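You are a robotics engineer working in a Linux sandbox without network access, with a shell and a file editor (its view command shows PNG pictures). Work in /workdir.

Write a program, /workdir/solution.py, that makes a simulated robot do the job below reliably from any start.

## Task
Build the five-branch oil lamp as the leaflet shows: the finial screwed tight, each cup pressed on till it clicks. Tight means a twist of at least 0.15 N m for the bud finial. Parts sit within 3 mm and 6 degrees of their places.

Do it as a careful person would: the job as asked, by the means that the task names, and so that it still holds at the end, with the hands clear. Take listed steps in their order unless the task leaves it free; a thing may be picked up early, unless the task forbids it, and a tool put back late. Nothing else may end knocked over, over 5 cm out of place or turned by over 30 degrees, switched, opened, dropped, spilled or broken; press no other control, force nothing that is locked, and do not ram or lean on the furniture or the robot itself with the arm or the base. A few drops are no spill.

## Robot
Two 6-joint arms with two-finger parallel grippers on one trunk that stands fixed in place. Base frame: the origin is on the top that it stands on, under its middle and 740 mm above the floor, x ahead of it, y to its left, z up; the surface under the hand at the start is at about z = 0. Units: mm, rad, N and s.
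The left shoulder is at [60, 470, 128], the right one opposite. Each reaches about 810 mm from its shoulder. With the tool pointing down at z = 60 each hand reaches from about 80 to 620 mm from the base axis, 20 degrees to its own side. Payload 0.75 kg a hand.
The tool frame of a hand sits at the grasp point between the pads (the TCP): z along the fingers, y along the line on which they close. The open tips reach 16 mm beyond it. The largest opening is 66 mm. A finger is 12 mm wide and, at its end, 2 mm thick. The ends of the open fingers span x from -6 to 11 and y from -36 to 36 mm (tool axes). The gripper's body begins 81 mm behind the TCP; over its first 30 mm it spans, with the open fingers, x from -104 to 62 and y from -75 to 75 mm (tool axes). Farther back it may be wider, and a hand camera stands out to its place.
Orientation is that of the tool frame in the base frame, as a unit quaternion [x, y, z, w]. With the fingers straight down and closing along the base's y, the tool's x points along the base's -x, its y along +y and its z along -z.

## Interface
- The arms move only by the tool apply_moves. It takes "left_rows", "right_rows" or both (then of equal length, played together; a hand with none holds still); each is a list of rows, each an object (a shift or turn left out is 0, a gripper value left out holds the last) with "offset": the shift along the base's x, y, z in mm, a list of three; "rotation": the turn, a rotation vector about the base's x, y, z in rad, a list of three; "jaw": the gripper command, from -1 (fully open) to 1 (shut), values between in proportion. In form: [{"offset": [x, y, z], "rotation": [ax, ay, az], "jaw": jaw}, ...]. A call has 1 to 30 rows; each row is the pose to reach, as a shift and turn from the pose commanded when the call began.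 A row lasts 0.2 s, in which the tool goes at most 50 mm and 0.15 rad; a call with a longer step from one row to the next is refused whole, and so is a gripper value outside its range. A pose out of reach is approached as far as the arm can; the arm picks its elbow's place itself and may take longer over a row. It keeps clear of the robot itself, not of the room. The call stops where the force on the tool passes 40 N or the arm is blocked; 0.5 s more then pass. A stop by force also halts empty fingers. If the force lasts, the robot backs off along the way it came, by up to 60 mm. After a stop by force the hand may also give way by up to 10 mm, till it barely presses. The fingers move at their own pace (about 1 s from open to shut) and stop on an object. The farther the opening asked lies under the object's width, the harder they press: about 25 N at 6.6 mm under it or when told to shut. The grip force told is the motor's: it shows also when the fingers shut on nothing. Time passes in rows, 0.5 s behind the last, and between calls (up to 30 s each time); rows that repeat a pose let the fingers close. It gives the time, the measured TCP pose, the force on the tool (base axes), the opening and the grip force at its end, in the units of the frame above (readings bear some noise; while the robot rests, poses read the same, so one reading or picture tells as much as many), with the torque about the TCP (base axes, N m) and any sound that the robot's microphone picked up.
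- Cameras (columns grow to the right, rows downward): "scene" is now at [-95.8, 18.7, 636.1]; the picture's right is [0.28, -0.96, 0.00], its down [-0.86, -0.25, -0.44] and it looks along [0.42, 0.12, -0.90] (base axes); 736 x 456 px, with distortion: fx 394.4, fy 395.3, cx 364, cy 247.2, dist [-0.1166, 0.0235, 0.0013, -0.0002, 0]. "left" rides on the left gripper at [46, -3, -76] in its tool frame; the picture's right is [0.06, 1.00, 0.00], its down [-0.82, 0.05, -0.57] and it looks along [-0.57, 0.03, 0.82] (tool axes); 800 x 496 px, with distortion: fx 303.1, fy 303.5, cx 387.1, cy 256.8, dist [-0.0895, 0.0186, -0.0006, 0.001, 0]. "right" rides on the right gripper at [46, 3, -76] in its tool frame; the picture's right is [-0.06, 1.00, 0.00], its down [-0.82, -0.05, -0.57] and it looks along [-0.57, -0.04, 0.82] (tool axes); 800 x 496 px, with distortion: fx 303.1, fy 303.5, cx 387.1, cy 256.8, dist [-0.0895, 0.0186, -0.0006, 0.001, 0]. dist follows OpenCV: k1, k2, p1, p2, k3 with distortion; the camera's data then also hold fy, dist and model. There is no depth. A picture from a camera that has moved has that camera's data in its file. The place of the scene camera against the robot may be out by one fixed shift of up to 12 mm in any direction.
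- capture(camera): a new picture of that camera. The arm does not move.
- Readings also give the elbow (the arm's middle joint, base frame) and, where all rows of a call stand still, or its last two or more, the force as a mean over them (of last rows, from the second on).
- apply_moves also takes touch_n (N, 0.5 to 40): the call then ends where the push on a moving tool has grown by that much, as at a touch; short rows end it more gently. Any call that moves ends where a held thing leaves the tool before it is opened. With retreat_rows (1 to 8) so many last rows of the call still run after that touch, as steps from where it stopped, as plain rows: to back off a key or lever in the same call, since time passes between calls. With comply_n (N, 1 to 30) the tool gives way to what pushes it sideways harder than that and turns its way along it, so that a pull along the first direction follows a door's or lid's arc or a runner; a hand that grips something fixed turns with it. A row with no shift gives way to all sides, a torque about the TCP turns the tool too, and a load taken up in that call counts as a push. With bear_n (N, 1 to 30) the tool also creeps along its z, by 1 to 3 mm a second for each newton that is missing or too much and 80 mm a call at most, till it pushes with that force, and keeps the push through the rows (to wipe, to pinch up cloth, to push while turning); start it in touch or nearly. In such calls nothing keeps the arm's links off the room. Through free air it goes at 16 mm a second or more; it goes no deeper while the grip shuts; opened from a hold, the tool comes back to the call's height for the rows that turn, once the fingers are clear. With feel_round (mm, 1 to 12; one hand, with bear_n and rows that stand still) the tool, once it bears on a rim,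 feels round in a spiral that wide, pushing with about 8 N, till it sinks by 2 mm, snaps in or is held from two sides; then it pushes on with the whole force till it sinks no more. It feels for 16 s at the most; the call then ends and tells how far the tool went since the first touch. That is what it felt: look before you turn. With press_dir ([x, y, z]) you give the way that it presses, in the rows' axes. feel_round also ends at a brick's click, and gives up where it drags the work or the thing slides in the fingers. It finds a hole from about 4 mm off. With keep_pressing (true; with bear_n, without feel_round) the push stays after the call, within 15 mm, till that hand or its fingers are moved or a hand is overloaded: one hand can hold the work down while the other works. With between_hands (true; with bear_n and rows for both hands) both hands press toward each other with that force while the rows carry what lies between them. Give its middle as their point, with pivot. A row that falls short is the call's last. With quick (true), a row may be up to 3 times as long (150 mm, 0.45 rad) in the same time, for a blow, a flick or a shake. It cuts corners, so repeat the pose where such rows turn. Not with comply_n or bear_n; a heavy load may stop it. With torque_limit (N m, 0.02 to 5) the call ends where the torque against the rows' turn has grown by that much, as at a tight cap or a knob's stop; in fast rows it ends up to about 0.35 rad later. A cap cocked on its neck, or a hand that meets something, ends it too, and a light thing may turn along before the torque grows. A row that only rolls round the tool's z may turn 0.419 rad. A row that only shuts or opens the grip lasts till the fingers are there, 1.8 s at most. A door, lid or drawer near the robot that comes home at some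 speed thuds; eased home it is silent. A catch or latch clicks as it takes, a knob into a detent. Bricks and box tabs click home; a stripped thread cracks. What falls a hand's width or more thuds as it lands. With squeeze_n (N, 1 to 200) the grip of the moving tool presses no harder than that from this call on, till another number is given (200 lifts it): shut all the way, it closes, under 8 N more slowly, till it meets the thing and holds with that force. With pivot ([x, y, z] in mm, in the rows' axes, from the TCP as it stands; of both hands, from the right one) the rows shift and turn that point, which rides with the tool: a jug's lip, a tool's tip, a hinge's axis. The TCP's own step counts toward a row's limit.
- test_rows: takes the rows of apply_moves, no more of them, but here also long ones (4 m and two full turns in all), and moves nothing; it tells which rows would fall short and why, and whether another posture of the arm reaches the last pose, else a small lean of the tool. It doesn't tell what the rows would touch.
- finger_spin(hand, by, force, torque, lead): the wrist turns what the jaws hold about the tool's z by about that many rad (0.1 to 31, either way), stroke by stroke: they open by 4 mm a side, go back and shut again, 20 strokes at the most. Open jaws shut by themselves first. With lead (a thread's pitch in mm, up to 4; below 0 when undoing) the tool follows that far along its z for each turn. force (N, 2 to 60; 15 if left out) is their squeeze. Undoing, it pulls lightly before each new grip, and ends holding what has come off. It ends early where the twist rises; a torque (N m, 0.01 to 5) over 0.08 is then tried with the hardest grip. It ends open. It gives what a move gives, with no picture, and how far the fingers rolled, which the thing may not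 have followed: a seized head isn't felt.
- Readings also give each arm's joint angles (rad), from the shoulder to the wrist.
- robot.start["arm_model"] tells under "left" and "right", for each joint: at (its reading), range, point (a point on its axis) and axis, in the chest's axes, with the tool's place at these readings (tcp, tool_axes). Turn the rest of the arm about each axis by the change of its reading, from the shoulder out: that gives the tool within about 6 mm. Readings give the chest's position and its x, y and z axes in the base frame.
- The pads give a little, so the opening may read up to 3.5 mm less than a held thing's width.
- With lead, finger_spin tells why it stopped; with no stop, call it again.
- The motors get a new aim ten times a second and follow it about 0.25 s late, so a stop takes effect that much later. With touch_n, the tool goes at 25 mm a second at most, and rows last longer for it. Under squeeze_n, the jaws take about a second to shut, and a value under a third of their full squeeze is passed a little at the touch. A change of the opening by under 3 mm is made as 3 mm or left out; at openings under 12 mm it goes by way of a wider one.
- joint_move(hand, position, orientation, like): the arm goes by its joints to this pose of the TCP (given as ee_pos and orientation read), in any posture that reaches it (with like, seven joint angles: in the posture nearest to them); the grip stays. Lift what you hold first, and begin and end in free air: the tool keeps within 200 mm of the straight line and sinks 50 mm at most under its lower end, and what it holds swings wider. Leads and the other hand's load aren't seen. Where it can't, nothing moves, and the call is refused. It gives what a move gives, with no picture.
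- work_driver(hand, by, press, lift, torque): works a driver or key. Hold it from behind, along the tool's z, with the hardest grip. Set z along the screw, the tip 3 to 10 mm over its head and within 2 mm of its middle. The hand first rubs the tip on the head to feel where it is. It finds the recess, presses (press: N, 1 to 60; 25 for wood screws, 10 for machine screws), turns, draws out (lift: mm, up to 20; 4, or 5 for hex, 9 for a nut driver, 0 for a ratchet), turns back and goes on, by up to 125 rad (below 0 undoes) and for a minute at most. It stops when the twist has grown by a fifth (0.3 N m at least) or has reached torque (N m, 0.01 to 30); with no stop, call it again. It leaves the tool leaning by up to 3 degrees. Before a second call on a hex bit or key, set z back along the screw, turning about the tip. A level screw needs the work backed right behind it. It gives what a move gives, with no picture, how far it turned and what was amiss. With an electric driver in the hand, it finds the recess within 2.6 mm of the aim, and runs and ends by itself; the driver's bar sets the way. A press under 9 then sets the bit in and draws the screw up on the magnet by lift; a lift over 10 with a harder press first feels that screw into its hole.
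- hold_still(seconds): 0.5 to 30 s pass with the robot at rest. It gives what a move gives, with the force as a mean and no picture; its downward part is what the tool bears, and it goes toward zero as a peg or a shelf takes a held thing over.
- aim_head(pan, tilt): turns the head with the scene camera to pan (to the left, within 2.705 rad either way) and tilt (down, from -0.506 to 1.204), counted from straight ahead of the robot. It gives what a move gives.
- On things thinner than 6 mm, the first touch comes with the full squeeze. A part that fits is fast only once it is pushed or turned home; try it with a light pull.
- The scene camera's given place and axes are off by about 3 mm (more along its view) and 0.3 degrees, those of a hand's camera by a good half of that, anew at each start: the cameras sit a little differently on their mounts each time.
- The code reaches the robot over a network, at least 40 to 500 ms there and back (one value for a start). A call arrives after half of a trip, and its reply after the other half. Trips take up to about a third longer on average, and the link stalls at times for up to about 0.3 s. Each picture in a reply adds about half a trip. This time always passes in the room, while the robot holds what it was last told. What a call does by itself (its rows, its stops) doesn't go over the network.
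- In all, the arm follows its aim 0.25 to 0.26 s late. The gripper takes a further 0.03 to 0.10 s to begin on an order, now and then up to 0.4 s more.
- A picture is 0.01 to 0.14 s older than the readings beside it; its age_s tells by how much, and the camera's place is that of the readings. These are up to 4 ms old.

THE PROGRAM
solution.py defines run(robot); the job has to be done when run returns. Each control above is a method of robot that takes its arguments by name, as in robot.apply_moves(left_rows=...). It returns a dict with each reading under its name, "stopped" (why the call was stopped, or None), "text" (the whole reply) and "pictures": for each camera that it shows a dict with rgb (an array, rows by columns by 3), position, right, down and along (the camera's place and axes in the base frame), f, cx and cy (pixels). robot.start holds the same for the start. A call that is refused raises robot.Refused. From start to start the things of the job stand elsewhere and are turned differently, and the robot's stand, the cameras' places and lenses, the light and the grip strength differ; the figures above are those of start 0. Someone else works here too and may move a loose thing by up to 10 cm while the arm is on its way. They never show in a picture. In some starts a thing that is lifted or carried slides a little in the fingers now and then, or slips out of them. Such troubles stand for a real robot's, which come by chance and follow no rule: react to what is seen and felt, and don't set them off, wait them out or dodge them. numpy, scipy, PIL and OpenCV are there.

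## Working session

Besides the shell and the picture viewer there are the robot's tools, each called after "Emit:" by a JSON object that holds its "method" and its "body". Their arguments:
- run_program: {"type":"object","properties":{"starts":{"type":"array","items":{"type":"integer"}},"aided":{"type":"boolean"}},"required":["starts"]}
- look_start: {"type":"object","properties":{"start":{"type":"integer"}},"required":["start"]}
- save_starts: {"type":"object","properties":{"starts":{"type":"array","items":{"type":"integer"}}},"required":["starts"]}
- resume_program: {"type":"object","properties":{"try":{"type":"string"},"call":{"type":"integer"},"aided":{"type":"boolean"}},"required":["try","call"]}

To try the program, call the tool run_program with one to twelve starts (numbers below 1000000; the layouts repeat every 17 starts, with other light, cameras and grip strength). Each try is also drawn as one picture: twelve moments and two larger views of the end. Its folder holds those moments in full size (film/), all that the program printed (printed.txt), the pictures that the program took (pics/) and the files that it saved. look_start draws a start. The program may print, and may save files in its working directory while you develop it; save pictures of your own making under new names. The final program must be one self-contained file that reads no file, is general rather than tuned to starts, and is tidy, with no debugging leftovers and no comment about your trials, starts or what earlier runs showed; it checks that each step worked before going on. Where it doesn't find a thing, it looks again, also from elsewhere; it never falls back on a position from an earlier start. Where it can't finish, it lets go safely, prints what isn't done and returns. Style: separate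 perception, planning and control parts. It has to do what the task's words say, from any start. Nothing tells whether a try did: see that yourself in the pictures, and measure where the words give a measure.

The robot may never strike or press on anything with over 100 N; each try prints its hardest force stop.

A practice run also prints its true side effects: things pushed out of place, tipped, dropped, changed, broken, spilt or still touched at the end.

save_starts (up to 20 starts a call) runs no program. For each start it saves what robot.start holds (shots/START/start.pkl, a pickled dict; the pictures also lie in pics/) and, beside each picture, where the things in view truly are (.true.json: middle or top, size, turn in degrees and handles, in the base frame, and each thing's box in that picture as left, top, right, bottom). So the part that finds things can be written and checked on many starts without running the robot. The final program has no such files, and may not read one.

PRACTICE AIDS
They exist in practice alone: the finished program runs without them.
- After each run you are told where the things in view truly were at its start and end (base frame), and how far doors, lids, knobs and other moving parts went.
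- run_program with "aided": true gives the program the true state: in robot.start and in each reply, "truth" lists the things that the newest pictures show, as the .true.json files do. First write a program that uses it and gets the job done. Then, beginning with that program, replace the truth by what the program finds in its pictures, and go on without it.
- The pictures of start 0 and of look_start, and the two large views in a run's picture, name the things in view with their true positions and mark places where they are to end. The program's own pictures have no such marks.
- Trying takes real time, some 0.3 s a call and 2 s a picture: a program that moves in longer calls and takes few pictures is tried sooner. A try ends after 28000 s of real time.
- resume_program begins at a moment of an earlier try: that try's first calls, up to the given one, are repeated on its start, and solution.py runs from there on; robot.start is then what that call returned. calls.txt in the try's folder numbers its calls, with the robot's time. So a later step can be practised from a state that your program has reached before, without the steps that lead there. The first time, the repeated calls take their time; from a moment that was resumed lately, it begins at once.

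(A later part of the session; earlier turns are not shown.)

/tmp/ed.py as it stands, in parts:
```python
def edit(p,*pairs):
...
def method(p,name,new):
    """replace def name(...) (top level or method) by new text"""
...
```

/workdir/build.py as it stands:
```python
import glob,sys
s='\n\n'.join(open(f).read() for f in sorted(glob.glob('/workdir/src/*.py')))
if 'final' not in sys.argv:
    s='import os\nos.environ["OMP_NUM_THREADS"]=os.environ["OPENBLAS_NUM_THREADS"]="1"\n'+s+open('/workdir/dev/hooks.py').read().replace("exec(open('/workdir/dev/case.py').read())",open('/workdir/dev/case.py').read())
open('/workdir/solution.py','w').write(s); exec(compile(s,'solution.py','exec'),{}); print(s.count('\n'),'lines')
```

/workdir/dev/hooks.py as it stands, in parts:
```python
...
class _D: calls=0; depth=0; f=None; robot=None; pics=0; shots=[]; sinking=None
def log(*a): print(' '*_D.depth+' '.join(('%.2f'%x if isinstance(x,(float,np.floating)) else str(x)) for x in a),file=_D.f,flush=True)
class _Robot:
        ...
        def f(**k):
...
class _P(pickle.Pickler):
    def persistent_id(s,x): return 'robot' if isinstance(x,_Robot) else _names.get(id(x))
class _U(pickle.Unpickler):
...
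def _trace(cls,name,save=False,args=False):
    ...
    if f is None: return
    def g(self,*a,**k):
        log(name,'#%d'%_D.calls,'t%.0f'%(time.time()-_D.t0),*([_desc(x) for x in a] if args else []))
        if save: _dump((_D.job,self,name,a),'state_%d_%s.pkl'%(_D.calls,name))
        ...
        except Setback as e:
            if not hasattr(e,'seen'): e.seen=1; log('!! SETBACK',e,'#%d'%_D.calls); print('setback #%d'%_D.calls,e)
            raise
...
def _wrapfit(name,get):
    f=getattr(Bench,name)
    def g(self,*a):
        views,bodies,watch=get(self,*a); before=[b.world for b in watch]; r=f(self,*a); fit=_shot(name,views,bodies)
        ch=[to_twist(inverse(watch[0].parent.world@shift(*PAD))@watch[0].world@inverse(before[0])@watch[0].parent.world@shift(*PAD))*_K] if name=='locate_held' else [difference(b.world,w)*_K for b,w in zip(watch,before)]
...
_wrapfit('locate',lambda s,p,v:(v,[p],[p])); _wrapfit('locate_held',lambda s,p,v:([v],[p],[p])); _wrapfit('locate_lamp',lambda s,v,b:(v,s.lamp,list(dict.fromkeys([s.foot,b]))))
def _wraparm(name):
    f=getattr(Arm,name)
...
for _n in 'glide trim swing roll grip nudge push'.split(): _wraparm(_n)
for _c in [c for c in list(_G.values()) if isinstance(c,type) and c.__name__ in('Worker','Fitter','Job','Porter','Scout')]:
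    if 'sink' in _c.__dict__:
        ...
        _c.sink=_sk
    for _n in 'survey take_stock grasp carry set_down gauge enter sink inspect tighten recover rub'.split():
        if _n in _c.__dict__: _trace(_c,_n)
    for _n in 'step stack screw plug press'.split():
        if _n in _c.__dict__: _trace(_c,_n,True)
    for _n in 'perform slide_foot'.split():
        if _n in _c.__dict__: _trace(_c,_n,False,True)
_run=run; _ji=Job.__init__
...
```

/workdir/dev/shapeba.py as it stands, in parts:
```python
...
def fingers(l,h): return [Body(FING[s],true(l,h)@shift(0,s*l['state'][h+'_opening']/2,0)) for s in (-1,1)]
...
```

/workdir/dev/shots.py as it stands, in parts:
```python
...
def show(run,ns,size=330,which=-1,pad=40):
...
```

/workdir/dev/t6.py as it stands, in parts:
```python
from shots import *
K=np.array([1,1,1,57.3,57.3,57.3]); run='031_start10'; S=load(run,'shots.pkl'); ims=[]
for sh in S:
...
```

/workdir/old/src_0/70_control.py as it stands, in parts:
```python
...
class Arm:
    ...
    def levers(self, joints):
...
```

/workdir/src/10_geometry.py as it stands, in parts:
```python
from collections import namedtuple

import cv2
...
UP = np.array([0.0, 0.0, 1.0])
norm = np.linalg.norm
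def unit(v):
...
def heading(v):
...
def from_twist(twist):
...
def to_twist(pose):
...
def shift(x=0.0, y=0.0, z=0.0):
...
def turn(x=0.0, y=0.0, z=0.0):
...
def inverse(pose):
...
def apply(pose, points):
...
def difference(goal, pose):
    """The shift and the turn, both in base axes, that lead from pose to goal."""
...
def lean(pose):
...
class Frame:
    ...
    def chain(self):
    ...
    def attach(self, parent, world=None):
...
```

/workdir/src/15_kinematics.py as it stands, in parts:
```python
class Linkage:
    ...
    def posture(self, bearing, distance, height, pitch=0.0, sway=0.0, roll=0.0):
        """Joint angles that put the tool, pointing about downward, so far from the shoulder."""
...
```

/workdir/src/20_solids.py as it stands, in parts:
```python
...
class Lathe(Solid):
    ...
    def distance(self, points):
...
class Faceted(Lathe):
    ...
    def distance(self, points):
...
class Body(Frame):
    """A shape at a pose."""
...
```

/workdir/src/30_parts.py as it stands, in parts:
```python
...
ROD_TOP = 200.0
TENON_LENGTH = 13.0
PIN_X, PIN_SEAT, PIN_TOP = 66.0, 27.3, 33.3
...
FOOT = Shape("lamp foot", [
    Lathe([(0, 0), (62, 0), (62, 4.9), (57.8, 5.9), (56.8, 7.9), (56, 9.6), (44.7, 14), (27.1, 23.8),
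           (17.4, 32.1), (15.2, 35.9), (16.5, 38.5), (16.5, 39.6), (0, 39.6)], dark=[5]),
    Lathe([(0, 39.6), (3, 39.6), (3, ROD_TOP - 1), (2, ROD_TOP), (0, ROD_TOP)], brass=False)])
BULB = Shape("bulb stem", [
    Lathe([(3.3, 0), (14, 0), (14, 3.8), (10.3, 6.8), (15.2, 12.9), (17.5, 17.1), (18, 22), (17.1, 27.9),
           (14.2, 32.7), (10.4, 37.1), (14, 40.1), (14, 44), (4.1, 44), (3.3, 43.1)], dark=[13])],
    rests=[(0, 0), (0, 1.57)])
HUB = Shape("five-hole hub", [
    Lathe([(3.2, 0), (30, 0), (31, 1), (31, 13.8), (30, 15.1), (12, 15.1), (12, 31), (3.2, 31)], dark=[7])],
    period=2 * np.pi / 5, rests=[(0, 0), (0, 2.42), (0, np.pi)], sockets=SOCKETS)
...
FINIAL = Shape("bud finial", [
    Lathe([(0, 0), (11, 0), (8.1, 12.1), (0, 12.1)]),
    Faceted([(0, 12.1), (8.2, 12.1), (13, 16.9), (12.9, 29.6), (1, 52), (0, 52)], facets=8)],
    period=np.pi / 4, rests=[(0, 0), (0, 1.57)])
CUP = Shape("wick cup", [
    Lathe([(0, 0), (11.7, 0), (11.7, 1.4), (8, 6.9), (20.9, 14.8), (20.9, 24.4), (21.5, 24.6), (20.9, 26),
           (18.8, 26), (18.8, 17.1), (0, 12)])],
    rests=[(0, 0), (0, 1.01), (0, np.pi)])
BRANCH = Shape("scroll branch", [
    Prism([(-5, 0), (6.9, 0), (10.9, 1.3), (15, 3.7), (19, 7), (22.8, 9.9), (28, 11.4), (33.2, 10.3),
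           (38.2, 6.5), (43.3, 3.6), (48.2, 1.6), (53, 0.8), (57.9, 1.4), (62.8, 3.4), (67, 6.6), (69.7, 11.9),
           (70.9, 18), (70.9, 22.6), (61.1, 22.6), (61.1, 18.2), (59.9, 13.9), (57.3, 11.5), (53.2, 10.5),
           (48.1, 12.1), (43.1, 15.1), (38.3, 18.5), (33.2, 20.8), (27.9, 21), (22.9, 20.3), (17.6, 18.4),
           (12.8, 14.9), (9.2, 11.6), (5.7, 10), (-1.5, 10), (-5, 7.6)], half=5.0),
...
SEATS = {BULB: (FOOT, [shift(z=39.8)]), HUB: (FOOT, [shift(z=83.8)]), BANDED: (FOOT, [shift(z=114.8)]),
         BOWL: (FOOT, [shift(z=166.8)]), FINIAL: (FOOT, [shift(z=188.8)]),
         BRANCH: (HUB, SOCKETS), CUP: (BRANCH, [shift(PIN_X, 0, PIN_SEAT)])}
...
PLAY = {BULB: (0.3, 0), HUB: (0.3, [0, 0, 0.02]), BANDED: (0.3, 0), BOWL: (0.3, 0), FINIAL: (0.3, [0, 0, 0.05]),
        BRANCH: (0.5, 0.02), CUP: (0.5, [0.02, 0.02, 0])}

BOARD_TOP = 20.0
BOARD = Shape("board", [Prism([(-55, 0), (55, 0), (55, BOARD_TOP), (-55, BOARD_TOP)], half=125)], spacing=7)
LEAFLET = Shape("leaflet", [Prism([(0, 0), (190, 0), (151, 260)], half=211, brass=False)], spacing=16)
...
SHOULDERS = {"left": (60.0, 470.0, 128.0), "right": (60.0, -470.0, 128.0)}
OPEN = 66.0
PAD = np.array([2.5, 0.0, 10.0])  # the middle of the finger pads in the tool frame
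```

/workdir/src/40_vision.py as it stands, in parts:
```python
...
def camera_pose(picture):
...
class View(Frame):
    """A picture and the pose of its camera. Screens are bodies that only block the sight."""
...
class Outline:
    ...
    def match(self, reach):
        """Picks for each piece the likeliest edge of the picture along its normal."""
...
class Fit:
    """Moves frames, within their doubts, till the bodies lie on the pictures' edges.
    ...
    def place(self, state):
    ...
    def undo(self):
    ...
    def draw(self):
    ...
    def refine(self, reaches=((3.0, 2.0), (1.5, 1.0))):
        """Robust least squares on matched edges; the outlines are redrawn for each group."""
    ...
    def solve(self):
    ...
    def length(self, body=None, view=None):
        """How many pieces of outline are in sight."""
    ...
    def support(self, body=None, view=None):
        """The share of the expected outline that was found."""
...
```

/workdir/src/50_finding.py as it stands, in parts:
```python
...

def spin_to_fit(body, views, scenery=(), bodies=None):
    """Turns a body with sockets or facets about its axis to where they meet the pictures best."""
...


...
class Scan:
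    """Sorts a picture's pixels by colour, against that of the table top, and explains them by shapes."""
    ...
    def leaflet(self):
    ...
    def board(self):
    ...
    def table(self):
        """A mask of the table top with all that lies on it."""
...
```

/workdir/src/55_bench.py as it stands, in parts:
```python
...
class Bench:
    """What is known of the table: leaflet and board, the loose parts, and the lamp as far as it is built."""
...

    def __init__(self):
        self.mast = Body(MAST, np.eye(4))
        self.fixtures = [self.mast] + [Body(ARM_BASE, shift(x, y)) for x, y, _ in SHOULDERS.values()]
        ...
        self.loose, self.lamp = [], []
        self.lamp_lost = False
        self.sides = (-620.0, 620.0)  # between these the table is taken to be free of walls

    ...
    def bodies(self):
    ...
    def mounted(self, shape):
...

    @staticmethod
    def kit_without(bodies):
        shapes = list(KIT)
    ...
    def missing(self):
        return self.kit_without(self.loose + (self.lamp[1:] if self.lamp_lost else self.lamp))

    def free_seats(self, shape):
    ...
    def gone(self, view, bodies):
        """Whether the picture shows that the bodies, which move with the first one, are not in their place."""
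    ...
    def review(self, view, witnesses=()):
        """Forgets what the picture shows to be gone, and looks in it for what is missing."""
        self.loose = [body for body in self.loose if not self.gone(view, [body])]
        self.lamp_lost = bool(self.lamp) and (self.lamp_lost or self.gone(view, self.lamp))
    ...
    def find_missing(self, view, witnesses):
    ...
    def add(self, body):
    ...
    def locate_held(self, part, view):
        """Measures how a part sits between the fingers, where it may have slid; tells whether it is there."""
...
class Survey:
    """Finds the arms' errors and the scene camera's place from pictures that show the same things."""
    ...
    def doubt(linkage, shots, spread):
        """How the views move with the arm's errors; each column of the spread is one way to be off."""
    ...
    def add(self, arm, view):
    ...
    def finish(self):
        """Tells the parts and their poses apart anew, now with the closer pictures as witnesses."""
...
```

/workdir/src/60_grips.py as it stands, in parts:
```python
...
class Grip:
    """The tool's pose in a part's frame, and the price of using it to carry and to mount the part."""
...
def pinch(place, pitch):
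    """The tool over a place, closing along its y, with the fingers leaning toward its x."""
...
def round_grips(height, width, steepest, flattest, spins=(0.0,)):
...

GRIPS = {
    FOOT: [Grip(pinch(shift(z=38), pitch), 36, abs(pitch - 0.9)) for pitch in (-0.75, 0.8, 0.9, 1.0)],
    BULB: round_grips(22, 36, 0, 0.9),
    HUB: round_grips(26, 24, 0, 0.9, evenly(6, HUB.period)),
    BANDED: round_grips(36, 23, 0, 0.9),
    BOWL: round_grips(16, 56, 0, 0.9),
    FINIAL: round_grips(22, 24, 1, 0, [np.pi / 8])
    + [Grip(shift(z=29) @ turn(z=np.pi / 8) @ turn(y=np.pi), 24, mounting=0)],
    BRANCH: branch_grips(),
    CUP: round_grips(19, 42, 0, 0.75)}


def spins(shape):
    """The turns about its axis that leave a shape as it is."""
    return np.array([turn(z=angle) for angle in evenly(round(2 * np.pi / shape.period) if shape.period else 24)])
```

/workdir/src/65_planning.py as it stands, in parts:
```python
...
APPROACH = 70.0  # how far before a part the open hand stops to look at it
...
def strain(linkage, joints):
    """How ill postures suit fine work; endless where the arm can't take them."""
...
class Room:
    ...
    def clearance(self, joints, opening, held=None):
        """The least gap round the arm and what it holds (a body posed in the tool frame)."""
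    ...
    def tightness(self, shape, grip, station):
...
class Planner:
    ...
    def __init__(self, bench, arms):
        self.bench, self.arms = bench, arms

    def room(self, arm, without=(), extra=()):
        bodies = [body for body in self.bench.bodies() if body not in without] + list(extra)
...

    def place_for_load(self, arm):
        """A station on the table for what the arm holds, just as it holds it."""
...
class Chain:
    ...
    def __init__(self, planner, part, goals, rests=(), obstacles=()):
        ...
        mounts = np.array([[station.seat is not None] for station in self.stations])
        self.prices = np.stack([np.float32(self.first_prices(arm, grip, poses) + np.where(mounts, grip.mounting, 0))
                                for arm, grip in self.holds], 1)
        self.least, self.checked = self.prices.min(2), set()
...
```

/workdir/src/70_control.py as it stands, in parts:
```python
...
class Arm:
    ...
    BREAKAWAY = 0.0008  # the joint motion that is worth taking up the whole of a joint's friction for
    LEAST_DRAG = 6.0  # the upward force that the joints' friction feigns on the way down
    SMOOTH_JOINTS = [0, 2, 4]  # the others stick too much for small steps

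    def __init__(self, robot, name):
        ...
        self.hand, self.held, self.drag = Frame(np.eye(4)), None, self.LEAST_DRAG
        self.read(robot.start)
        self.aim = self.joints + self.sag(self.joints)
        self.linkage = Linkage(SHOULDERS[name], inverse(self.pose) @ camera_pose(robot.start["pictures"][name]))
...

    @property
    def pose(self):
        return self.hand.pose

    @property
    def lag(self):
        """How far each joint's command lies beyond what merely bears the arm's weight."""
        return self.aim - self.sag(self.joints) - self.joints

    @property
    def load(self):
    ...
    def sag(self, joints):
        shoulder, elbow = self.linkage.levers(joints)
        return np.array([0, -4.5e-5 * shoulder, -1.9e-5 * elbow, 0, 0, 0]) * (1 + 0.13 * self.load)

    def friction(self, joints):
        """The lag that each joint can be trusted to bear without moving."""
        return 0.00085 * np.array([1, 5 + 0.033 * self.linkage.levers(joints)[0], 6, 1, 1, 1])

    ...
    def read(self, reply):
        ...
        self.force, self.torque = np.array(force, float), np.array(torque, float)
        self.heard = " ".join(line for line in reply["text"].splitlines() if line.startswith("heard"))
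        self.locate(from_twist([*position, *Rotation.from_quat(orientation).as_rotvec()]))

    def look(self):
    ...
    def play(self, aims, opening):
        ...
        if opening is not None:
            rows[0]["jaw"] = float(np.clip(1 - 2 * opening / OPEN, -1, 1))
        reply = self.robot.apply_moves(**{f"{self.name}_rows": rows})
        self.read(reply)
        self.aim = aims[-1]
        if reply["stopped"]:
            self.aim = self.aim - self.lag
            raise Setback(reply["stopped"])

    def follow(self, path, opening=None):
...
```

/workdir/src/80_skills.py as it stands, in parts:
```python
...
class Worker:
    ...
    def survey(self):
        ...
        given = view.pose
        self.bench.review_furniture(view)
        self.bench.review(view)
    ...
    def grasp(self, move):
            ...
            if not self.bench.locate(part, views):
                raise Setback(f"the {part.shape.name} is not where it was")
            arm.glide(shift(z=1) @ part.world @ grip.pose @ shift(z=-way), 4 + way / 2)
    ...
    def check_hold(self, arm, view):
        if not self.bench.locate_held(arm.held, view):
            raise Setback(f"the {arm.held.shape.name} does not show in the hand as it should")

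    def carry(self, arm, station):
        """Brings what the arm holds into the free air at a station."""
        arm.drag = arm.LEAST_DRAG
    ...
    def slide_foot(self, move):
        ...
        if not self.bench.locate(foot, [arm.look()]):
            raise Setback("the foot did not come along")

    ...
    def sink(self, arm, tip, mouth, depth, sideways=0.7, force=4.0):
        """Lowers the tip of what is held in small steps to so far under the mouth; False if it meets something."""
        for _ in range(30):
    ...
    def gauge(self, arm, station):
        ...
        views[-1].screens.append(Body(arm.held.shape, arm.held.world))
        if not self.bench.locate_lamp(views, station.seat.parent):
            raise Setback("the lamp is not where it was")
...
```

```bash
cd /workdir/dev && rm ../src/80_skills.py.bak 2>/dev/null; cp -r ../src ../tmp/src_031 && rm ../src/80_skills.py && cat > ../src/75_scout.py <<'E'
# ======================================================================================
# Control, part 2: getting about and looking round
# ======================================================================================


class Scout:
    """Both arms, one at work while the other is parked, and the head."""

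    # Bearing toward the other arm, distance, height, pitch, sway and roll of a hand that looks over the table.
    LOOKOUTS = ((0.95, 250, 290, -0.2, 0, 0), (0.6, 400, 260, 0, 0, -1.3), (0.15, 380, 130, 0.1, 0, -1.4),
                (0.7, 240, 140, 0.2, 0.45, 0), (0.7, 240, 140, 0.2, -0.45, 0), (0.95, 400, 260, 0, 0, 1.5),
                (1.25, 400, 250, -0.1, 0, 0.3))
    HEAD_TILT = 1.0

    def __init__(self, robot):
        self.robot = robot
        self.arms = [Arm(robot, name) for name in SHOULDERS]
        self.bench = Bench(self.arms)
        self.planner = Planner(self.bench, self.arms)
        self.head_pan, self.head_error = None, np.eye(4)
        self.surveyed = False

    def travel(self, arm, goal, opening=None):
        route = self.planner.room(arm).route(arm.joints, goal, max(arm.opening, opening or 0), arm.held)
        if route is None:
            raise Setback("there is no free way for the arm")
        for joints in route:
            arm.swing(joints, opening)

    def park(self, arms):
        for arm in arms:
            if not arm.parked:
                self.travel(arm, arm.parking)
                arm.anchor()

    def withdraw(self, arm):
        """Draws the empty hand back from what lies at its fingers."""
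        near = [body for body in self.bench.loose + self.bench.lamp if body.distance(apply(arm.pose, PAD)) < 10]
        way = self.planner.room(arm, near).free_way(arm.pose, -arm.pose[:3, 2], APPROACH, arm.opening, margin=-2)
        arm.glide(arm.pose @ shift(z=-way), 12)

    def overview(self, pan=0.0):
        if pan != self.head_pan:
            self.robot.aim_head(pan=pan, tilt=self.HEAD_TILT)
            self.head_pan = pan
        picture = self.robot.capture(camera="scene")["pictures"]["scene"]
        return View(picture, self.head_error @ camera_pose(picture))

    def lookouts(self, count=None):
        """Each arm in turn, with pictures of its camera from all over its side of the table."""
        for arm in self.arms:
            inward = -np.sign(arm.linkage.shoulder[1])
            for lookout in self.LOOKOUTS[:count]:
                joints = arm.linkage.posture(*np.multiply(lookout, [inward, 1, 1, 1, inward, inward]))
                if not arm.held and self.planner.room(arm).clearance(joints, OPEN) > 20:
                    self.travel(arm, joints, OPEN)
                    yield arm, arm.look()
            self.park([arm])

    def survey(self):
        """Raises the arms out of the way, finds all things and measures the robot's own errors by them."""
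        for arm in self.arms:
            if not arm.parked:
                arm.swing(arm.joints - [0, 0.13, 0, 0, 0, 0])
                arm.swing(arm.parking)
        view = self.overview()
        given = view.pose
        self.bench.review(view)
        survey = Survey(self.bench, view)
        for arm, shot in self.lookouts():
            survey.add(arm, shot)
        survey.finish()
        self.head_error = view.pose @ inverse(given) @ self.head_error
        self.surveyed = True

    def take_stock(self):
        self.park(self.arms)
        self.bench.review(self.overview())

    def search(self, shape):
        """Looks for a missing part: on the table, with the head and with the hands, and then on the lamp."""
        views = []
        for view in chain(map(self.overview, (0.6, -0.6, 0.0)), (view for _, view in self.lookouts())):
            views.append(view)
            self.bench.find_missing(view, views)
            if shape not in self.bench.missing():
                return
        self.bench.find_on_lamp(shape, views)
        if shape in self.bench.missing():
            raise Setback(f"a {shape.name} is nowhere to be seen")

    def check_lamp(self):
        """Looks the lamp over from three sides; tells whether every branch and cup is still in its place."""
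        views = [self.overview()] + [view for _, view in self.lookouts(2)]
        if not self.bench.locate_lamp(views, self.bench.foot, unrest=1.0):
            raise Setback("the lamp is not where it was")
        return all(self.bench.confirm(part, views) for part in self.bench.mounted(CUP))
E
cat > ../src/80_porter.py <<'E'
# ======================================================================================
# Control, part 3: carrying parts
# ======================================================================================


class Porter(Scout):
    def close_in(self, move):
        """Brings the hand to a part, looking at the part on the way."""
        arm, part, grip = move.arm, move.part, move.grip
        part.pose = part.pose @ move.spin
        self.park(other for other in self.arms if other is not arm)
        self.travel(arm, arm.linkage.joints(part.world @ grip.pose @ shift(z=-APPROACH)), grip.opening)
        views = []
        for way in (20, 0):
            views.append(arm.look())
            if not (self.bench.locate_lamp(views, part) if part.parent else self.bench.locate(part, views)):
                raise Setback(f"the {part.shape.name} is not where it was")
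            arm.glide(shift(z=1) @ part.world @ grip.pose @ shift(z=-way), 4 + way / 2)
        arm.trim(part.world @ grip.pose)

    def grasp(self, move):
        move.arm.grip(0)
        if abs(move.arm.opening - move.grip.width + 1) > 3.5:
            move.arm.grip(move.grip.opening)
            raise Setback(f"the fingers did not get hold of the {move.part.shape.name}")

    def pick(self, move):
        arm, part, grip = move.arm, move.part, move.grip
        self.close_in(move)
        self.grasp(move)
        pads = shift(*PAD)  # they square the part up, but for what lies in their own plane
        left = to_twist(inverse(arm.pose @ pads) @ part.world @ grip.pose @ pads) * [1, 0, 1, 0, 1, 0]
        part.attach(arm.hand, arm.pose @ pads @ from_twist(left) @ inverse(grip.pose @ pads))
        self.bench.loose.remove(part)
        arm.held = part
        arm.glide(shift(z=50) @ arm.pose, 10)
        self.check_hold(arm)

    def check_hold(self, arm, view=None):
        if not self.bench.locate_held(arm.held, view or arm.look()):
            raise Setback(f"the {arm.held.shape.name} does not show in the hand as it should")

    def carry(self, arm, station):
        """Brings what the arm holds into the free air at a station."""
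        arm.drag = arm.LEAST_DRAG
        self.travel(arm, arm.linkage.joints(shift(*station.lead) @ station.pose @ inverse(arm.held.pose)))

    def sink(self, arm, tip, mouth, depth, sideways=0.7, force=5.5):
        """Lowers the tip of what is held in small steps to so far under the mouth; False if it meets something."""
        for _ in range(30):
            point = apply(arm.held.world, tip)
            miss, height = (mouth - point)[:2], (point - mouth)[2]
            if height < -depth:
                return True
            if height > 2:
                arm.drag = min(arm.drag + max(arm.pressure, 0), arm.MOST_DRAG)
            if arm.pressure > force:
                return False
            steering = height > -1.5
            down = np.clip(abs(height) / 2, 1.2, 3) * (not steering or norm(miss) < sideways + 0.4 * max(height, 0))
            arm.nudge([*(0.7 * miss * steering), -max(down, 0.3)], point)
        return False

    def release(self, arm, opening):
        """Opens the fingers; what they held must have been given its new place."""
        arm.held = None
        arm.grip(opening)
        self.withdraw(arm)

    def set_down(self, arm, station, opening):
        part, middle = arm.held, apply(station.pose, arm.held.shape.middle)
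        self.carry(arm, station)
        if self.bench.locate_held(part, arm.look()):
            arm.glide(shift(z=6) @ station.pose @ inverse(part.pose), 8)
        self.sink(arm, part.shape.middle, middle, 0.3, sideways=4)
        part.attach(None, shift(*(part.middle - middle)[:2]) @ station.pose)
        self.bench.loose.append(part)
        self.release(arm, opening)
        self.bench.locate(part, [arm.look()])

    def put_away(self, arm):
        station = self.planner.place_for_load(arm)
        if station is None:
            raise Setback(f"there is no place to set the {arm.held.shape.name} down")
        self.set_down(arm, station, min(arm.opening + 20, OPEN))

    def slide_foot(self, move):
        arm, foot = move.arm, move.part
        self.close_in(move)
        self.grasp(move)
        step = (move.station.pose - foot.world)[:2, 3]
        goal, begin = shift(*step) @ arm.pose, arm.pose
        for _ in range(int(norm(step) / 2) + 2):
            left = difference(goal, arm.pose)[:2]
            if left @ unit(step) < 2:
                break
            arm.push([*(unit(left) * min(norm(left), 8)), 0])
        arm.glide(arm.pose)
        foot.pose = shift(*difference(arm.pose, begin)[:2]) @ foot.pose
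        self.release(arm, move.grip.opening)
        if not self.bench.locate(foot, [arm.look()]):
            raise Setback("the foot did not come along")

    def retreat(self):
        """After a setback, brings each hand into free air: up with what it carries, else open and back."""
        for arm in self.arms:
            if arm.held and not arm.parked:
                arm.grip(0)
                x, y, z = (arm.held.world - self.bench.foot.world)[:3, 3]
                arm.glide(shift(z=max(35, (ROD_TOP + 25 - z) * (np.hypot(x, y) < 8))) @ arm.pose, 8)
            elif not arm.parked:
                if arm.squeezing:
                    arm.grip(min(arm.opening + 18, OPEN))
                self.withdraw(arm)
E
cat > ../src/85_fitter.py <<'E'
# ======================================================================================
# Control, part 4: mounting parts and fastening them
# ======================================================================================


class Fitter(Porter):
    STROKE = 2.36  # the wrist rolls this far to either side
    # The finial is tight once the twist, which reads about 0.04 N m high, averages this over so many readings.
    TIGHT = ((0.3, 1), (0.24, 3), (0.2, 8))
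    HARDEST_PRESS = 32.0

    def gauge(self, arm, station):
        """Measures the seat from three places side by side, and then what is held."""
        room, middle, views = self.planner.room(arm), shift(*station.lead) @ station.pose @ inverse(arm.held.pose), []
        for side in (1, -1):
            across = side * middle[:3, 1]
            arm.glide(shift(*across * room.free_way(middle, across, 40, arm.opening, arm.held, margin=8)) @ middle)
            views.append(arm.look())
            views[-1].screens.append(Body(arm.held.shape, arm.held.world))
        arm.glide(middle)
        views.append(arm.look())
        self.check_hold(arm, views[-1])
        views[-1].screens.append(Body(arm.held.shape, arm.held.world))
        bearer = station.seat.parent
        if not self.bench.locate_lamp(views, bearer):
            raise Setback("the lamp is not where it was")
        if bearer.shape is BRANCH and not self.bench.confirm(bearer, views):
            raise Setback("a branch has left its socket")

    def poise(self, arm, pose):
        """Holds the part in a pose; one that is round keeps its turn about its axis."""
        if arm.held.shape is not BRANCH:
            pose = pose @ turn(z=heading((inverse(pose) @ arm.held.world)[:3, 0]))
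        arm.glide(pose @ inverse(arm.held.pose), 6)

    def check_room(self, move):
        arm = move.arm
        if not self.planner.room(arm).allows(move.station.pose @ inverse(arm.held.pose), move.grip.opening, margin=0):
            raise Setback(f"the {arm.held.shape.name} has slid too far in the fingers")

    def enter(self, arm, mouth, depth):
        """Sets the hole in the held part's underside over a peg whose top is at the mouth (a pose)."""
        ahead = unit(arm.pose[:3, 0] * [1, 1, 0])
        for along, across in ((0, 0), (1.3, 0), (-1.3, 0), (0, 1.3), (0, -1.3), (2.6, 0), (-2.6, 0)):
            self.poise(arm, mouth @ shift(z=10))
            self.check_hold(arm)
            if self.sink(arm, np.zeros(3), mouth[:3, 3] + along * ahead + across * np.cross(UP, ahead), depth):
                self.check_hold(arm)
                if (mouth - arm.held.world)[2, 3] > depth - 1:
                    return
        raise Setback(f"the {arm.held.shape.name} does not go on")

    def leave(self, move, height=0.0):
        """Lets go of the part on its seat."""
        part, seat = move.part, move.station.seat
        part.attach(seat, seat.world @ from_twist([0, 0, height, 0, 0, heading((inverse(seat.world) @ part.world)[:, 0])]))
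        self.bench.mount(part)
        self.release(move.arm, move.grip.opening)

    def inspect(self, move):
        views = [move.arm.look()]
        if not (self.bench.locate_lamp(views, move.part) & self.bench.confirm(move.part, views)):
            raise Setback(f"the {move.part.shape.name} does not sit in its place")

    def stack(self, move):
        """Threads a part onto the rod and leads it down as far as the hand can go."""
        arm, part, seat = move.arm, move.part, move.station.seat
        self.enter(arm, self.bench.foot.world @ shift(z=ROD_TOP), 4)
        height = (part.world - seat.world)[2, 3]
        lowest = max(height - self.planner.room(arm).free_way(arm.pose, -UP, height, move.grip.opening, margin=2), 3)
        for stride in (8, 14, 22, 32, 42, 50):
            height = max(height - stride, lowest)
            self.poise(arm, seat.world @ shift(z=height))
            if height <= lowest:
                break
        self.leave(move)
        self.inspect(move)

    def start_thread(self, move):
        arm, top = move.arm, self.bench.foot.world @ shift(z=ROD_TOP)
        self.enter(arm, top, 3)
        self.sink(arm, np.zeros(3), top[:3, 3], 8)
        self.stroke(arm, [])
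        self.leave(move, height=5)

    def stroke(self, arm, twists):
        """Rolls the wrist to the end of its way, noting the twists; tells whether the finial came tight."""
        while arm.joints[5] < self.STROKE - 0.06:
            arm.roll(min(0.12 if twists and twists[-1] > 0.1 else 0.4, self.STROKE + 0.04 - arm.joints[5]))
            twists.append(abs(arm.torque[2]))
            if any(sum(twists[-count:]) > count * limit for limit, count in self.TIGHT):
                return True
        return False

    def screw(self, move):
        arm, finial, twists = move.arm, move.part, []
        for _ in range(13):
            arm.roll(-FINIAL.period * round((arm.joints[5] + self.STROKE) / FINIAL.period))
            arm.trim(shift(*(finial.world @ move.grip.pose - arm.pose)[:3, 3]) @ arm.pose, 0.7, 2)
            self.grasp(move)
            tight = self.stroke(arm, twists)
            height = 0 if tight else max(finial.pose[2, 3] - 0.7, 0)
            finial.pose = shift(z=height) @ turn(z=heading((inverse(finial.parent.world) @ arm.pose @ inverse(move.grip.pose))[:, 0]))
            arm.grip(move.grip.opening)
            if tight:
                return True
        return False

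    def rub(self, arm, tip, direction, level):
        """Draws the tip of what is held lightly along what it rests on; tells whether it sank to the level."""
        for _ in range(12):
            before = apply(arm.held.world, tip)
            self.check_hold(arm)
            point = apply(arm.held.world, tip)
            if point[2] < level:
                return True
            if point[2] > before[2] + 0.5:  # it gives way in the fingers, so the push is harder than it feels
                arm.drag -= max(4 - arm.pressure, 0)
            arm.nudge(0.7 * direction + UP * np.clip(0.4 * (arm.pressure - 3), -1, 1), point)
        return False

    def plug(self, move):
        """Lands the tenon on a corner, short of the socket, and draws it along till it drops in."""
        arm, part, seat = move.arm, move.part, move.station.seat.world
        tip = -TENON_LENGTH * UP
        for side in (1, -1, 1, -1):
            corner = unit(np.array([1.0, side, 0]))
            landing = seat @ from_twist([*-2.2 * corner, *0.1 * np.cross(UP, corner)])
            self.poise(arm, shift(z=11) @ landing @ shift(*-tip))
            self.check_hold(arm)
            self.sink(arm, tip, landing[:3, 3], 1, force=3)
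            if self.rub(arm, tip, seat[:3, :3] @ corner, seat[2, 3] - 3):
                self.poise(arm, seat @ shift(z=(part.world - seat)[2, 3] - 2))
                self.sink(arm, tip, seat[:3, 3], TENON_LENGTH + 1.5)
                self.check_hold(arm)
                if (part.world - seat)[2, 3] < 1.2:
                    self.leave(move)
                    return self.inspect(move)
            arm.glide(shift(z=seat[2, 3] + 11 - apply(part.world, tip)[2]) @ arm.pose, 6)
            self.check_room(move)
        raise Setback("the tenon does not go in")

    def set_cup(self, move):
        arm, top = move.arm, move.station.seat.world @ shift(z=PIN_TOP - PIN_SEAT)
        self.enter(arm, top, 3)
        self.leave(move, height=1)

    def press(self, move):
        """Pushes a cup home with the tips of the shut fingers on its floor; tells whether it clicked."""
        arm = move.arm
        for _ in range(24):
            if arm.clicked or arm.force[2] > self.HARDEST_PRESS:
                break
            arm.push(-2.0 * UP)
        return arm.clicked

    def fasten(self, move):
        part = move.part
        self.bench.unfastened[part] += 1
        self.close_in(move)
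        if self.screw(move) if part.shape is FINIAL else self.press(move):
            del self.bench.unfastened[part]
        self.withdraw(move.arm)
        if part.shape is CUP:
            self.inspect(move)

    def perform(self, move):
        """Picks a part up and sets it down or mounts it."""
        arm, shape, station = move.arm, move.part.shape, move.station
        self.pick(move)
        if station.seat is None:
            return self.set_down(arm, station, move.grip.opening)
        if shape is FINIAL:
            roll = arm.linkage.joints(station.pose @ move.grip.pose)[5]
            station = station._replace(pose=station.pose @ turn(z=roll + self.STROKE))
        for hand in self.arms:
            hand.clicked = False
        self.carry(arm, station)
        self.gauge(arm, station)
        self.check_room(move)
        {FINIAL: self.start_thread, BRANCH: self.plug, CUP: self.set_cup}.get(shape, self.stack)(move)
E
cat > ../src/90_job.py <<'E'
# ======================================================================================
# The job
# ======================================================================================


class Job:
    """Builds the lamp in the leaflet's order; every step begins with a fresh look at how things stand."""

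    PATIENCE = 16  # steps in a row that may leave the lamp as it was
    MOST_SLIDES, MOST_FASTENINGS = 3, 4

    def __init__(self, robot):
        self.fitter = Fitter(robot)
        self.bench, self.planner = self.fitter.bench, self.fitter.planner
        self.setbacks = (Setback, robot.Refused)
        self.upset = self.finished = False
        self.slides = 0

    def attempt(self, action):
        try:
            if self.upset:
                self.fitter.retreat()
            self.upset = False
            action()
        except self.setbacks as setback:
            print(f"Setback: {setback}")
            self.upset = True
        return not self.upset

    def make(self, skill, move):
        """Carries a move out; a way to hold the part that fails comes dearer the next time."""
        try:
            skill(move)
        except Setback:
            self.planner.grudges[move.arm, move.grip] += 0.5
            raise

    def empty_hands(self):
        for arm in self.fitter.arms:
            if arm.held:
                self.fitter.take_stock()
                self.fitter.put_away(arm)
        self.fitter.take_stock()

    def step(self):
        bench = self.bench
        if not self.fitter.surveyed:
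            self.fitter.survey()
        self.empty_hands()
        shape = FOOT if bench.lamp_lost else bench.next_shape()
        if shape is FOOT or not self.fasten():
            if shape is None:
                self.finished = self.fitter.check_lamp()
            elif not bench.lying(shape):
                self.fitter.search(shape)
            elif not self.arrange(shape):
                self.mount(shape)
                self.fasten()

    def fasten(self):
        """Screws tight or presses home what is only set on so far; tells whether there was such a part."""
        for part, tries in self.bench.unfastened.items():
            if tries < self.MOST_FASTENINGS and (move := self.planner.reach(part, FASTENING[part.shape])):
                self.make(self.fitter.fasten, move)
                return True
        return False

    def arrange(self, shape):
        """Brings the bare foot within easy reach, and parts out from under the branches to come."""
        bench, planner, moves = self.bench, self.planner, ()
        if shape is BULB and self.slides < self.MOST_SLIDES:
            step, blocking = planner.best_stand()
            track = [Body(FOOT, shift(*share * step) @ bench.foot.world) for share in (0.5, 1)]
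            moves = (planner.move_aside(part, track) for part in blocking)
            if step.any() and not blocking and (move := planner.reach(bench.foot, GRIPS[FOOT], step)):
                self.slides += 1
                self.make(self.fitter.slide_foot, move)
                return True
        elif shape is BRANCH:
            moves = map(planner.move_aside, filter(planner.is_shut_in, bench.loose))
        if move := next(filter(None, moves), None):
            self.make(self.fitter.perform, move)
        return bool(move)

    def mount(self, shape):
        """Brings a part of that shape one move nearer to its seat, or else clears the room round one."""
        bench, planner = self.bench, self.planner
        parts = sorted(bench.lying(shape), key=lambda part: norm(part.middle - bench.foot.middle))
        neighbours = [body for body in bench.loose if any(0 < norm(body.middle - part.middle) < 100 for part in parts)]
        move = next(filter(None, chain(map(planner.next_move, parts), map(planner.move_aside, neighbours))), None)
        if not move:
            raise Setback(f"there is no way to bring a {shape.name} to its place")
        self.make(self.fitter.perform, move)

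    def work(self):
        built = idle = 0
        while not self.finished and idle < self.PATIENCE:
            self.attempt(self.step)
            idle += 1
            if len(self.bench.lamp) > built:
                built, idle = len(self.bench.lamp), 0
                self.planner.grudges.clear()
        for _ in range(3):
            if self.finished or self.attempt(self.empty_hands):
                break

    def report(self):
        undone = [f"{shape.name} not mounted" for shape in self.bench.kit_without(self.bench.lamp)]
        undone += [f"{part.shape.name} not {'tight' if part.shape is FINIAL else 'heard to click'}"
                   for part in self.bench.unfastened]
        print("Not done: " + ", ".join(undone) if undone else "The lamp is built.")


def run(robot):
    job = Job(robot)
    job.work()
    job.report()
E
cat > e1.py <<'E'
from ed import *
edit('src/10_geometry.py','from collections import namedtuple\n','from collections import Counter, namedtuple\nfrom contextlib import suppress\nfrom itertools import chain\n')
edit('src/70_control.py',
"    LEAST_DRAG = 6.0  # the upward","    LEAST_DRAG, MOST_DRAG = 2.0, 10.0  # the upward",
"    SMOOTH_JOINTS =","    THINNEST = 4.0  # fingers that shut farther than this are empty\n    SMOOTH_JOINTS =",
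"        self.read(robot.start)\n","        self.shut = self.clicked = False\n        self.read(robot.start)\n",
"""    @property
    def lag(self):""","""    @property
    def parked(self):
        return abs(self.joints - self.parking).max() < 0.1

    @property
    def squeezing(self):
        return self.shut and self.opening > self.THINNEST

    @property
    def lag(self):""",
"np.array([0, -4.5e-5 * shoulder, -1.9e-5 * elbow, 0, 0, 0]) * (1 + 0.13 * self.load)",
"1e-5 * np.array([0, 1000 - (7.6 + 0.55 * self.load) * shoulder, -(2.4 + 0.25 * self.load) * elbow, 0, 0, 0])",
"0.00085 * np.array([1, 5 + 0.033 * self.linkage.levers(joints)[0], 6, 1, 1, 1])","0.00085 * np.array([1, 2.5 + 0.04 * self.linkage.levers(joints)[0], 6, 1, 1, 1])",
"""        self.heard = " ".join(line for line in reply["text"].splitlines() if line.startswith("heard"))
""","""        heard = " ".join(line for line in reply["text"].splitlines() if line.startswith("heard"))
        self.clicked |= "snap" in heard or "click" in heard
""",
"""OPEN, -1, 1))
""","""OPEN, -1, 1))
            self.shut = opening == 0
""",
"""        self.aim = aims[-1]
        if reply["stopped"]:
            self.aim = self.aim - self.lag
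            raise Setback(reply["stopped"])
""","""        self.aim = self.joints if reply["stopped"] else aims[-1]
        if self.held and not self.squeezing:
            name, self.held = self.held.shape.name, None
            raise Setback(f"the {name} slipped out of the fingers")
        if reply["stopped"]:
            raise Setback(reply["stopped"])

    def anchor(self):
        \"\"\"Commands the present aim outright; rows only add steps to it, and a stop leaves it unknown.\"\"\"
        pose = self.nominal.pose(self.aim)
        with suppress(self.robot.Refused):
            self.read(self.robot.joint_move(hand=self.name, position=pose[:3, 3].tolist(),
                                            orientation=Rotation.from_matrix(pose[:3, :3]).as_quat().tolist()))
""")
edit('src/60_grips.py',"""    FINIAL: round_grips(22, 24, 1, 0, [np.pi / 8])
    + [Grip(shift(z=29) @ turn(z=np.pi / 8) @ turn(y=np.pi), 24, mounting=0)],
""","""    FINIAL: round_grips(22, 24, 1, 0, [np.pi / 8]) + [SCREWING],
""","GRIPS = {","SCREWING = Grip(shift(z=29) @ turn(z=np.pi / 8) @ turn(y=np.pi), 24, mounting=0, play=16)\nGRIPS = {",
"0, 0.75)}\n","""0, 0.75)}
FASTENING = {
    FINIAL: [SCREWING],
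    CUP: [Grip(pinch(shift(z=17), pitch) @ shift(z=-6), 0, 2 * abs(pitch), play=0)
          for pitch in (-0.2, 0, 0.15, 0.3, 0.45)]}
""")
edit('src/65_planning.py',"        self.bench, self.arms = bench, arms\n","        self.bench, self.arms = bench, arms\n        self.grudges = Counter()  # added prices of an arm with a grip\n",
"""np.float32(self.first_prices(arm, grip, poses) + np.where(mounts, grip.mounting, 0))
                                for arm, grip in self.holds], 1)""","""np.float32(self.first_prices(arm, grip, poses) + np.where(mounts, grip.mounting, 0)
                                           + planner.grudges[arm, grip]) for arm, grip in self.holds], 1)""",
"    def place_for_load(","""    def is_shut_in(self, part):
        \"\"\"Whether no hand could get at the part any more once the lamp has its branches.\"\"\"
        near = norm((part.middle - self.bench.foot.middle)[:2]) < 170
        return near and not self.move_aside(part, obstacles=self.finished_lamp())

    def place_for_load(""")
method('src/65_planning.py','slide','''
    def reach(self, part, grips, step=np.zeros(2)):
        """A move that brings a hand to a piece of the lamp and shifts it level by the step, if any; or None."""
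        options = []
        for arm in self.arms:
            room = self.room(arm, [part])
            for grip in grips:
                for spin in spins(part.shape):
                    track = [Station(shift(*share * step) @ part.world @ spin, 0 * UP) for share in (0, 0.5, 1)]
                    joints = arm.linkage.joints(np.array([station.pose for station in track]) @ grip.pose)
                    price = (grip.price + self.grudges[arm, grip] + strain(arm.linkage, joints).sum()
                             + 0.3 * abs(joints[0] - arm.joints).sum())
                    options.append((price, room, track, Move(arm, part, spin, grip, track[-1])))
        return next((move for price, room, track, move in sorted(options, key=lambda option: option[0])
                     if all(np.isfinite(room.tightness(None, move.grip, station)) for station in track)), None)
''')
edit('src/55_bench.py',"    def __init__(self):\n        self.mast","    def __init__(self, arms=()):\n        self.arms = arms\n        self.mast",
"        self.lamp_lost = False\n        self.sides","        self.unfastened = {}  # mounted parts that are not yet tight or home, and the tries spent on them\n        self.lamp_lost = False\n        self.sides",
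"    @staticmethod\n    def kit_without","""    def lying(self, shape):
        return [body for body in self.loose if body.shape is shape]

    @staticmethod
    def kit_without""",
"""        return self.kit_without(self.loose + (self.lamp[1:] if self.lamp_lost else self.lamp))
""","""        carried = [arm.held for arm in self.arms if arm.held]
        return self.kit_without(self.loose + carried + (self.lamp[1:] if self.lamp_lost else self.lamp))

    def next_shape(self):
        return next(iter(self.kit_without(self.lamp)), None)

    def mount(self, part):
        self.lamp.append(part)
        if part.shape in (FINIAL, CUP):
            self.unfastened[part] = 0
""",
"""        self.loose = [body for body in self.loose if not self.gone""","""        self.leaflet = self.leaflet or Scan(view).leaflet()
        if not self.board or self.gone(view, [self.board]):
            self.board = Scan(view).board()
        self.loose = [body for body in self.loose if not self.gone""")
method('src/55_bench.py','review_furniture','''
    def find_on_lamp(self, shape, views):
        """Looks for a missing part on its free seats; a branch or cup that sits askew counts as loose."""
        for seat in self.free_seats(shape) if shape in SEATS else ():
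            part = Body(shape, shift(z=2), seat)
            fit = Fit(views, [part], [part.doubt([1, 1, 4], [0.08, 0.08, 0.03])], self.bodies()).solve()
            if shape in self.missing() and fit.support() > self.GOOD_SUPPORT:
                if shape in (BRANCH, CUP) and (norm(part.pose[:3, 3]) > 3 or lean(part.pose) > 0.1):
                    part.attach(None)
                    self.loose.append(part)
                else:
                    self.mount(part)
''')
method('src/55_bench.py','locate_lamp','''
    def locate_lamp(self, views, piece, unrest=0.15):
        """Measures the lamp, and above all one piece of it; tells whether the lamp is there.

        Unrest is how far the cameras' places may be off against each other.
        """
        doubts = [self.foot.doubt([3, 3, 1], 0)] + [hub.doubt(0, [0, 0, 0.06]) for hub in self.mounted(HUB)]
        coarse = Fit(views, self.lamp, doubts).solve()
        if piece.shape is HUB and not self.mounted(BRANCH):
            spin_to_fit(piece, views, self.lamp)
        for branch in self.mounted(BRANCH):
            if branch in piece.chain():
                riders = [body for body in self.lamp if branch in body.chain()]
                settle(branch, DROOPS, PLAY[BRANCH], views, self.lamp, riders)
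        doubts = [self.foot.doubt(1, 0)] + [view.doubt(unrest, 0) for view in views[:-1]]
        doubts += [body.doubt(*PLAY[body.shape]) for body in self.lamp[1:] if body.shape in (HUB, BRANCH) or body is piece]
        fine = Fit(views, self.lamp, doubts).refine()
        if fine.support() > self.LEAST_SUPPORT:
            return True
        fine.undo()
        coarse.undo()
        return False

    def confirm(self, part, views):
        """Whether a mounted part shows within its tolerances; if not, it counts as missing from now on."""
        fit = Fit(views, [part], [part.doubt(*PLAY[part.shape])], self.bodies()).refine()
        unseen = fit.length() > self.LEAST_OUTLINE and fit.support() < self.LEAST_SUPPORT
        if unseen or norm(part.pose[:3, 3]) > MOST_SHIFT or lean(part.pose) > MOST_LEAN:
            self.lamp.remove(part)
            self.unfastened.pop(part, None)
        return part in self.lamp
''')
method('src/50_finding.py','spin_to_fit','''
def settle(body, poses, play, views, scenery, riders=None):
    """Fits the body, within its play, from each of the poses on, and leaves it where it meets the pictures best."""
    outcomes = []
    for body.pose in poses:
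        fit = Fit(views, riders or [body], [body.doubt(*play)], scenery).refine([(3, 2, 1)])
        outcomes.append((fit.support(), body.pose))
    body.pose = max(outcomes, key=lambda outcome: outcome[0])[1]


def spin_to_fit(body, views, scenery):
    """Turns a body with sockets or facets about its axis to where they show."""
    poses = [body.pose @ turn(z=body.shape.period * k / 7) for k in (0, 1, -1, 2, -2, 3, -3)]
    settle(body, poses, ([0.5, 0.5, 0], [0, 0, 0.06]), views, scenery)
''')
edit('src/30_parts.py',"CUP: (0.5, [0.02, 0.02, 0])}\n","""CUP: (0.5, [0.02, 0.02, 0])}
DROOPS = [turn(y=angle) for angle in (0, 0.025, 0.05)]  # of a branch in its socket
MOST_SHIFT, MOST_LEAN = 3.0, np.radians(6)
""")
edit('dev/hooks.py',"rub'.split()","rub close_in retreat search check_lamp put_away'.split()","'step stack screw plug press'","'step start_thread plug set_cup'","'perform slide_foot'.split():\n        if _n in _c.__dict__: _trace(_c,_n,False,True)","'perform slide_foot fasten'.split():\n        if _n in _c.__dict__ and _c is not Job: _trace(_c,_n,False,True)",
"def g(self,*a):\n        views,bodies,watch=get(self,*a); before=[b.world for b in watch]; r=f(self,*a)","def g(self,*a,**k):\n        views,bodies,watch=get(self,*a); before=[b.world for b in watch]; r=f(self,*a,**k)",
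"def _wraparm(name):","""_cf=Bench.confirm
def _c2(s,p,v):
    r=_cf(s,p,v); f=Fit(v,[p],[],s.bodies()); f.draw(); [o.match(1.0) for o in f.outlines]; log('confirm',p.shape.name,'v%d'%v[-1].n,r,f.length(),f.support(),(to_twist(p.pose)*_K)[:3],57.3*lean(p.pose)); return r
Bench.confirm=_c2
_rv=Bench.review
def _r2(s,v):
    a=list(s.loose); b=s.board; _rv(s,v); d=lambda x:'%s %s lean %.2f'%(x.shape.name,x.middle.round(),lean(x.world))
    if a and (a!=s.loose or s.missing() or b is not s.board): log('review v%d'%v.n,'gone',[d(x) for x in a if x not in s.loose],'new',[d(x) for x in s.loose if x not in a],'missing',[x.name for x in s.missing()],'board' if b is not s.board else '')
Bench.review=_r2
def _wraparm(name):""","; print('setback #%d'%_D.calls,e)","")
E
python e1.py; cd ..; echo RESUME=None > dev/case.py; python build.py
```

```text
2449 lines
```

```bash
cd /workdir/dev && python - <<'E'
from ed import *
edit('src/75_scout.py',"""        for arm in self.arms:
            if not arm.parked:
                arm.swing(arm.joints - [0, 0.13, 0, 0, 0, 0])
                arm.swing(arm.parking)
""","""        for arm in self.arms if self.head_pan is None else ():
            arm.swing(arm.joints - [0, 0.13, 0, 0, 0, 0])
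            arm.swing(arm.parking)
        self.park(self.arms)
""")
E
cd .. && cat > dev/case.py <<'E'
RESUME=('031_start10',695,'step')
Worker=Fitter
def resumed(job,obj,name,a):
    f=job.fitter=job.worker; job.setbacks=(Setback,f.robot.Refused); job.upset=job.finished=False; job.slides=0
    f.head_pan=0.0; f.surveyed=True; f.bench.arms=f.arms; f.bench.unfastened={}; f.planner.grudges=Counter()
    for x in f.arms: x.shut=x.clicked=False
    job.work(); job.report()
E
sed -i "s/for _c in \[c for c in list(_G.values()) if/for _c in [c for c in set(v for v in _G.values() if isinstance(v,type)) if/; s/def persistent_id(s,x): return 'robot' if isinstance(x,_Robot) else/def persistent_id(s,x): return 'robot' if isinstance(x,_Robot) else 'Setback' if x is _D.robot.Refused else/" dev/hooks.py; python build.py
```

```text
2455 lines
```

Emit:
{"method": "resume_program", "body": {"try": "031_start10", "call": 695, "aided": true}}

```text
start 10: the program ran to its end; ended at 1580 s after 361 calls; force stops 0; side effects: none; picture: runs/034_start10/film.png
truly, at the start (base frame, mm): lamp foot middle [325.0, 122.0, 100.0], turned 118.0 degrees; bulb stem middle [130.0, 236.0, 22.0], turned -41.0 degrees; five-hole hub middle [486.0, 223.0, 16.0], turned -87.0 degrees; banded stem middle [187.0, 245.0, 26.0], turned -98.0 degrees; top bowl middle [487.0, -32.0, 11.0], turned -141.0 degrees; scroll branch middle [162.0, 585.0, 14.0], turned 176.0 degrees; scroll branch middle [346.0, 279.0, 14.0], turned 157.0 degrees; scroll branch middle [505.0, 561.0, 14.0], turned -67.0 degrees; scroll branch middle [180.0, 378.0, 14.0], turned -132.0 degrees; scroll branch middle [484.0, 327.0, 14.0], turned -90.0 degrees; bud finial middle [333.0, -48.0,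 26.0], turned -109.0 degrees; wick cup middle [193.0, -1.0, 13.0], turned -121.0 degrees; wick cup middle [370.0, -139.0, 13.0], turned 14.0 degrees; wick cup middle [143.0, -97.0, 13.0], turned 156.0 degrees; wick cup middle [487.0, 85.0, 13.0], turned 116.0 degrees; wick cup middle [443.0, -131.0, 13.0], turned 25.0 degrees
truly, at the end (base frame, mm): lamp foot middle [322.0, 123.0, 100.0], turned 115.0 degrees; bulb stem middle [322.0, 123.0, 62.0], turned -151.0 degrees; five-hole hub middle [322.0, 123.0, 99.0], turned -144.0 degrees; banded stem middle [322.0, 123.0, 141.0], turned 140.0 degrees; top bowl middle [322.0, 123.0, 178.0], turned -114.0 degrees; scroll branch middle [340.0, 68.0, 107.0], turned -72.0 degrees; scroll branch middle [274.0, 89.0, 107.0], turned -144.0 degrees; scroll branch middle [437.0, 155.0, 8.0], turned 177.0 degrees; scroll branch middle [339.0, 178.0, 107.0], turned 72.0 degrees; scroll branch middle [274.0, 157.0, 107.0], turned 144.0 degrees; bud finial middle [322.0, 123.0, 215.0], turned -8.0 degrees; wick cup middle [349.0, 208.0, 136.0], turned -123.0 degrees; wick cup middle [351.0, 39.0, 136.0], turned -16.0 degrees; wick cup middle [194.0, 298.0, 13.0], turned 104.0 degrees; wick cup middle [249.0, 175.0, 136.0], turned 124.0 degrees; wick cup middle [248.0, 71.0, 136.0], turned 32.0 degrees
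Setback: the wick cup is not where it was
Setback: a branch has left its socket
Setback: the scroll branch is not where it was
Setback: the scroll branch is not where it was
Setback: the scroll branch is not where it was
Setback: the scroll branch is not where it was
Setback: the scroll branch is not where it was
Setback: the scroll branch is not where it was
Setback: the scroll branch is not where it was
Setback: the scroll branch is not where it was
Setback: the scroll branch is not where it was
Setback: the scroll branch is not where it was
Setback: the scroll branch is not where it was
Setback: the scroll branch is not where it was
Setback: the scroll branch is not where it was
Setback: the scroll branch is not where it was
Not done: scroll branch not mounted, wick cup not mounted
calls 1056 real 921 cpu 38 lamp 14
```

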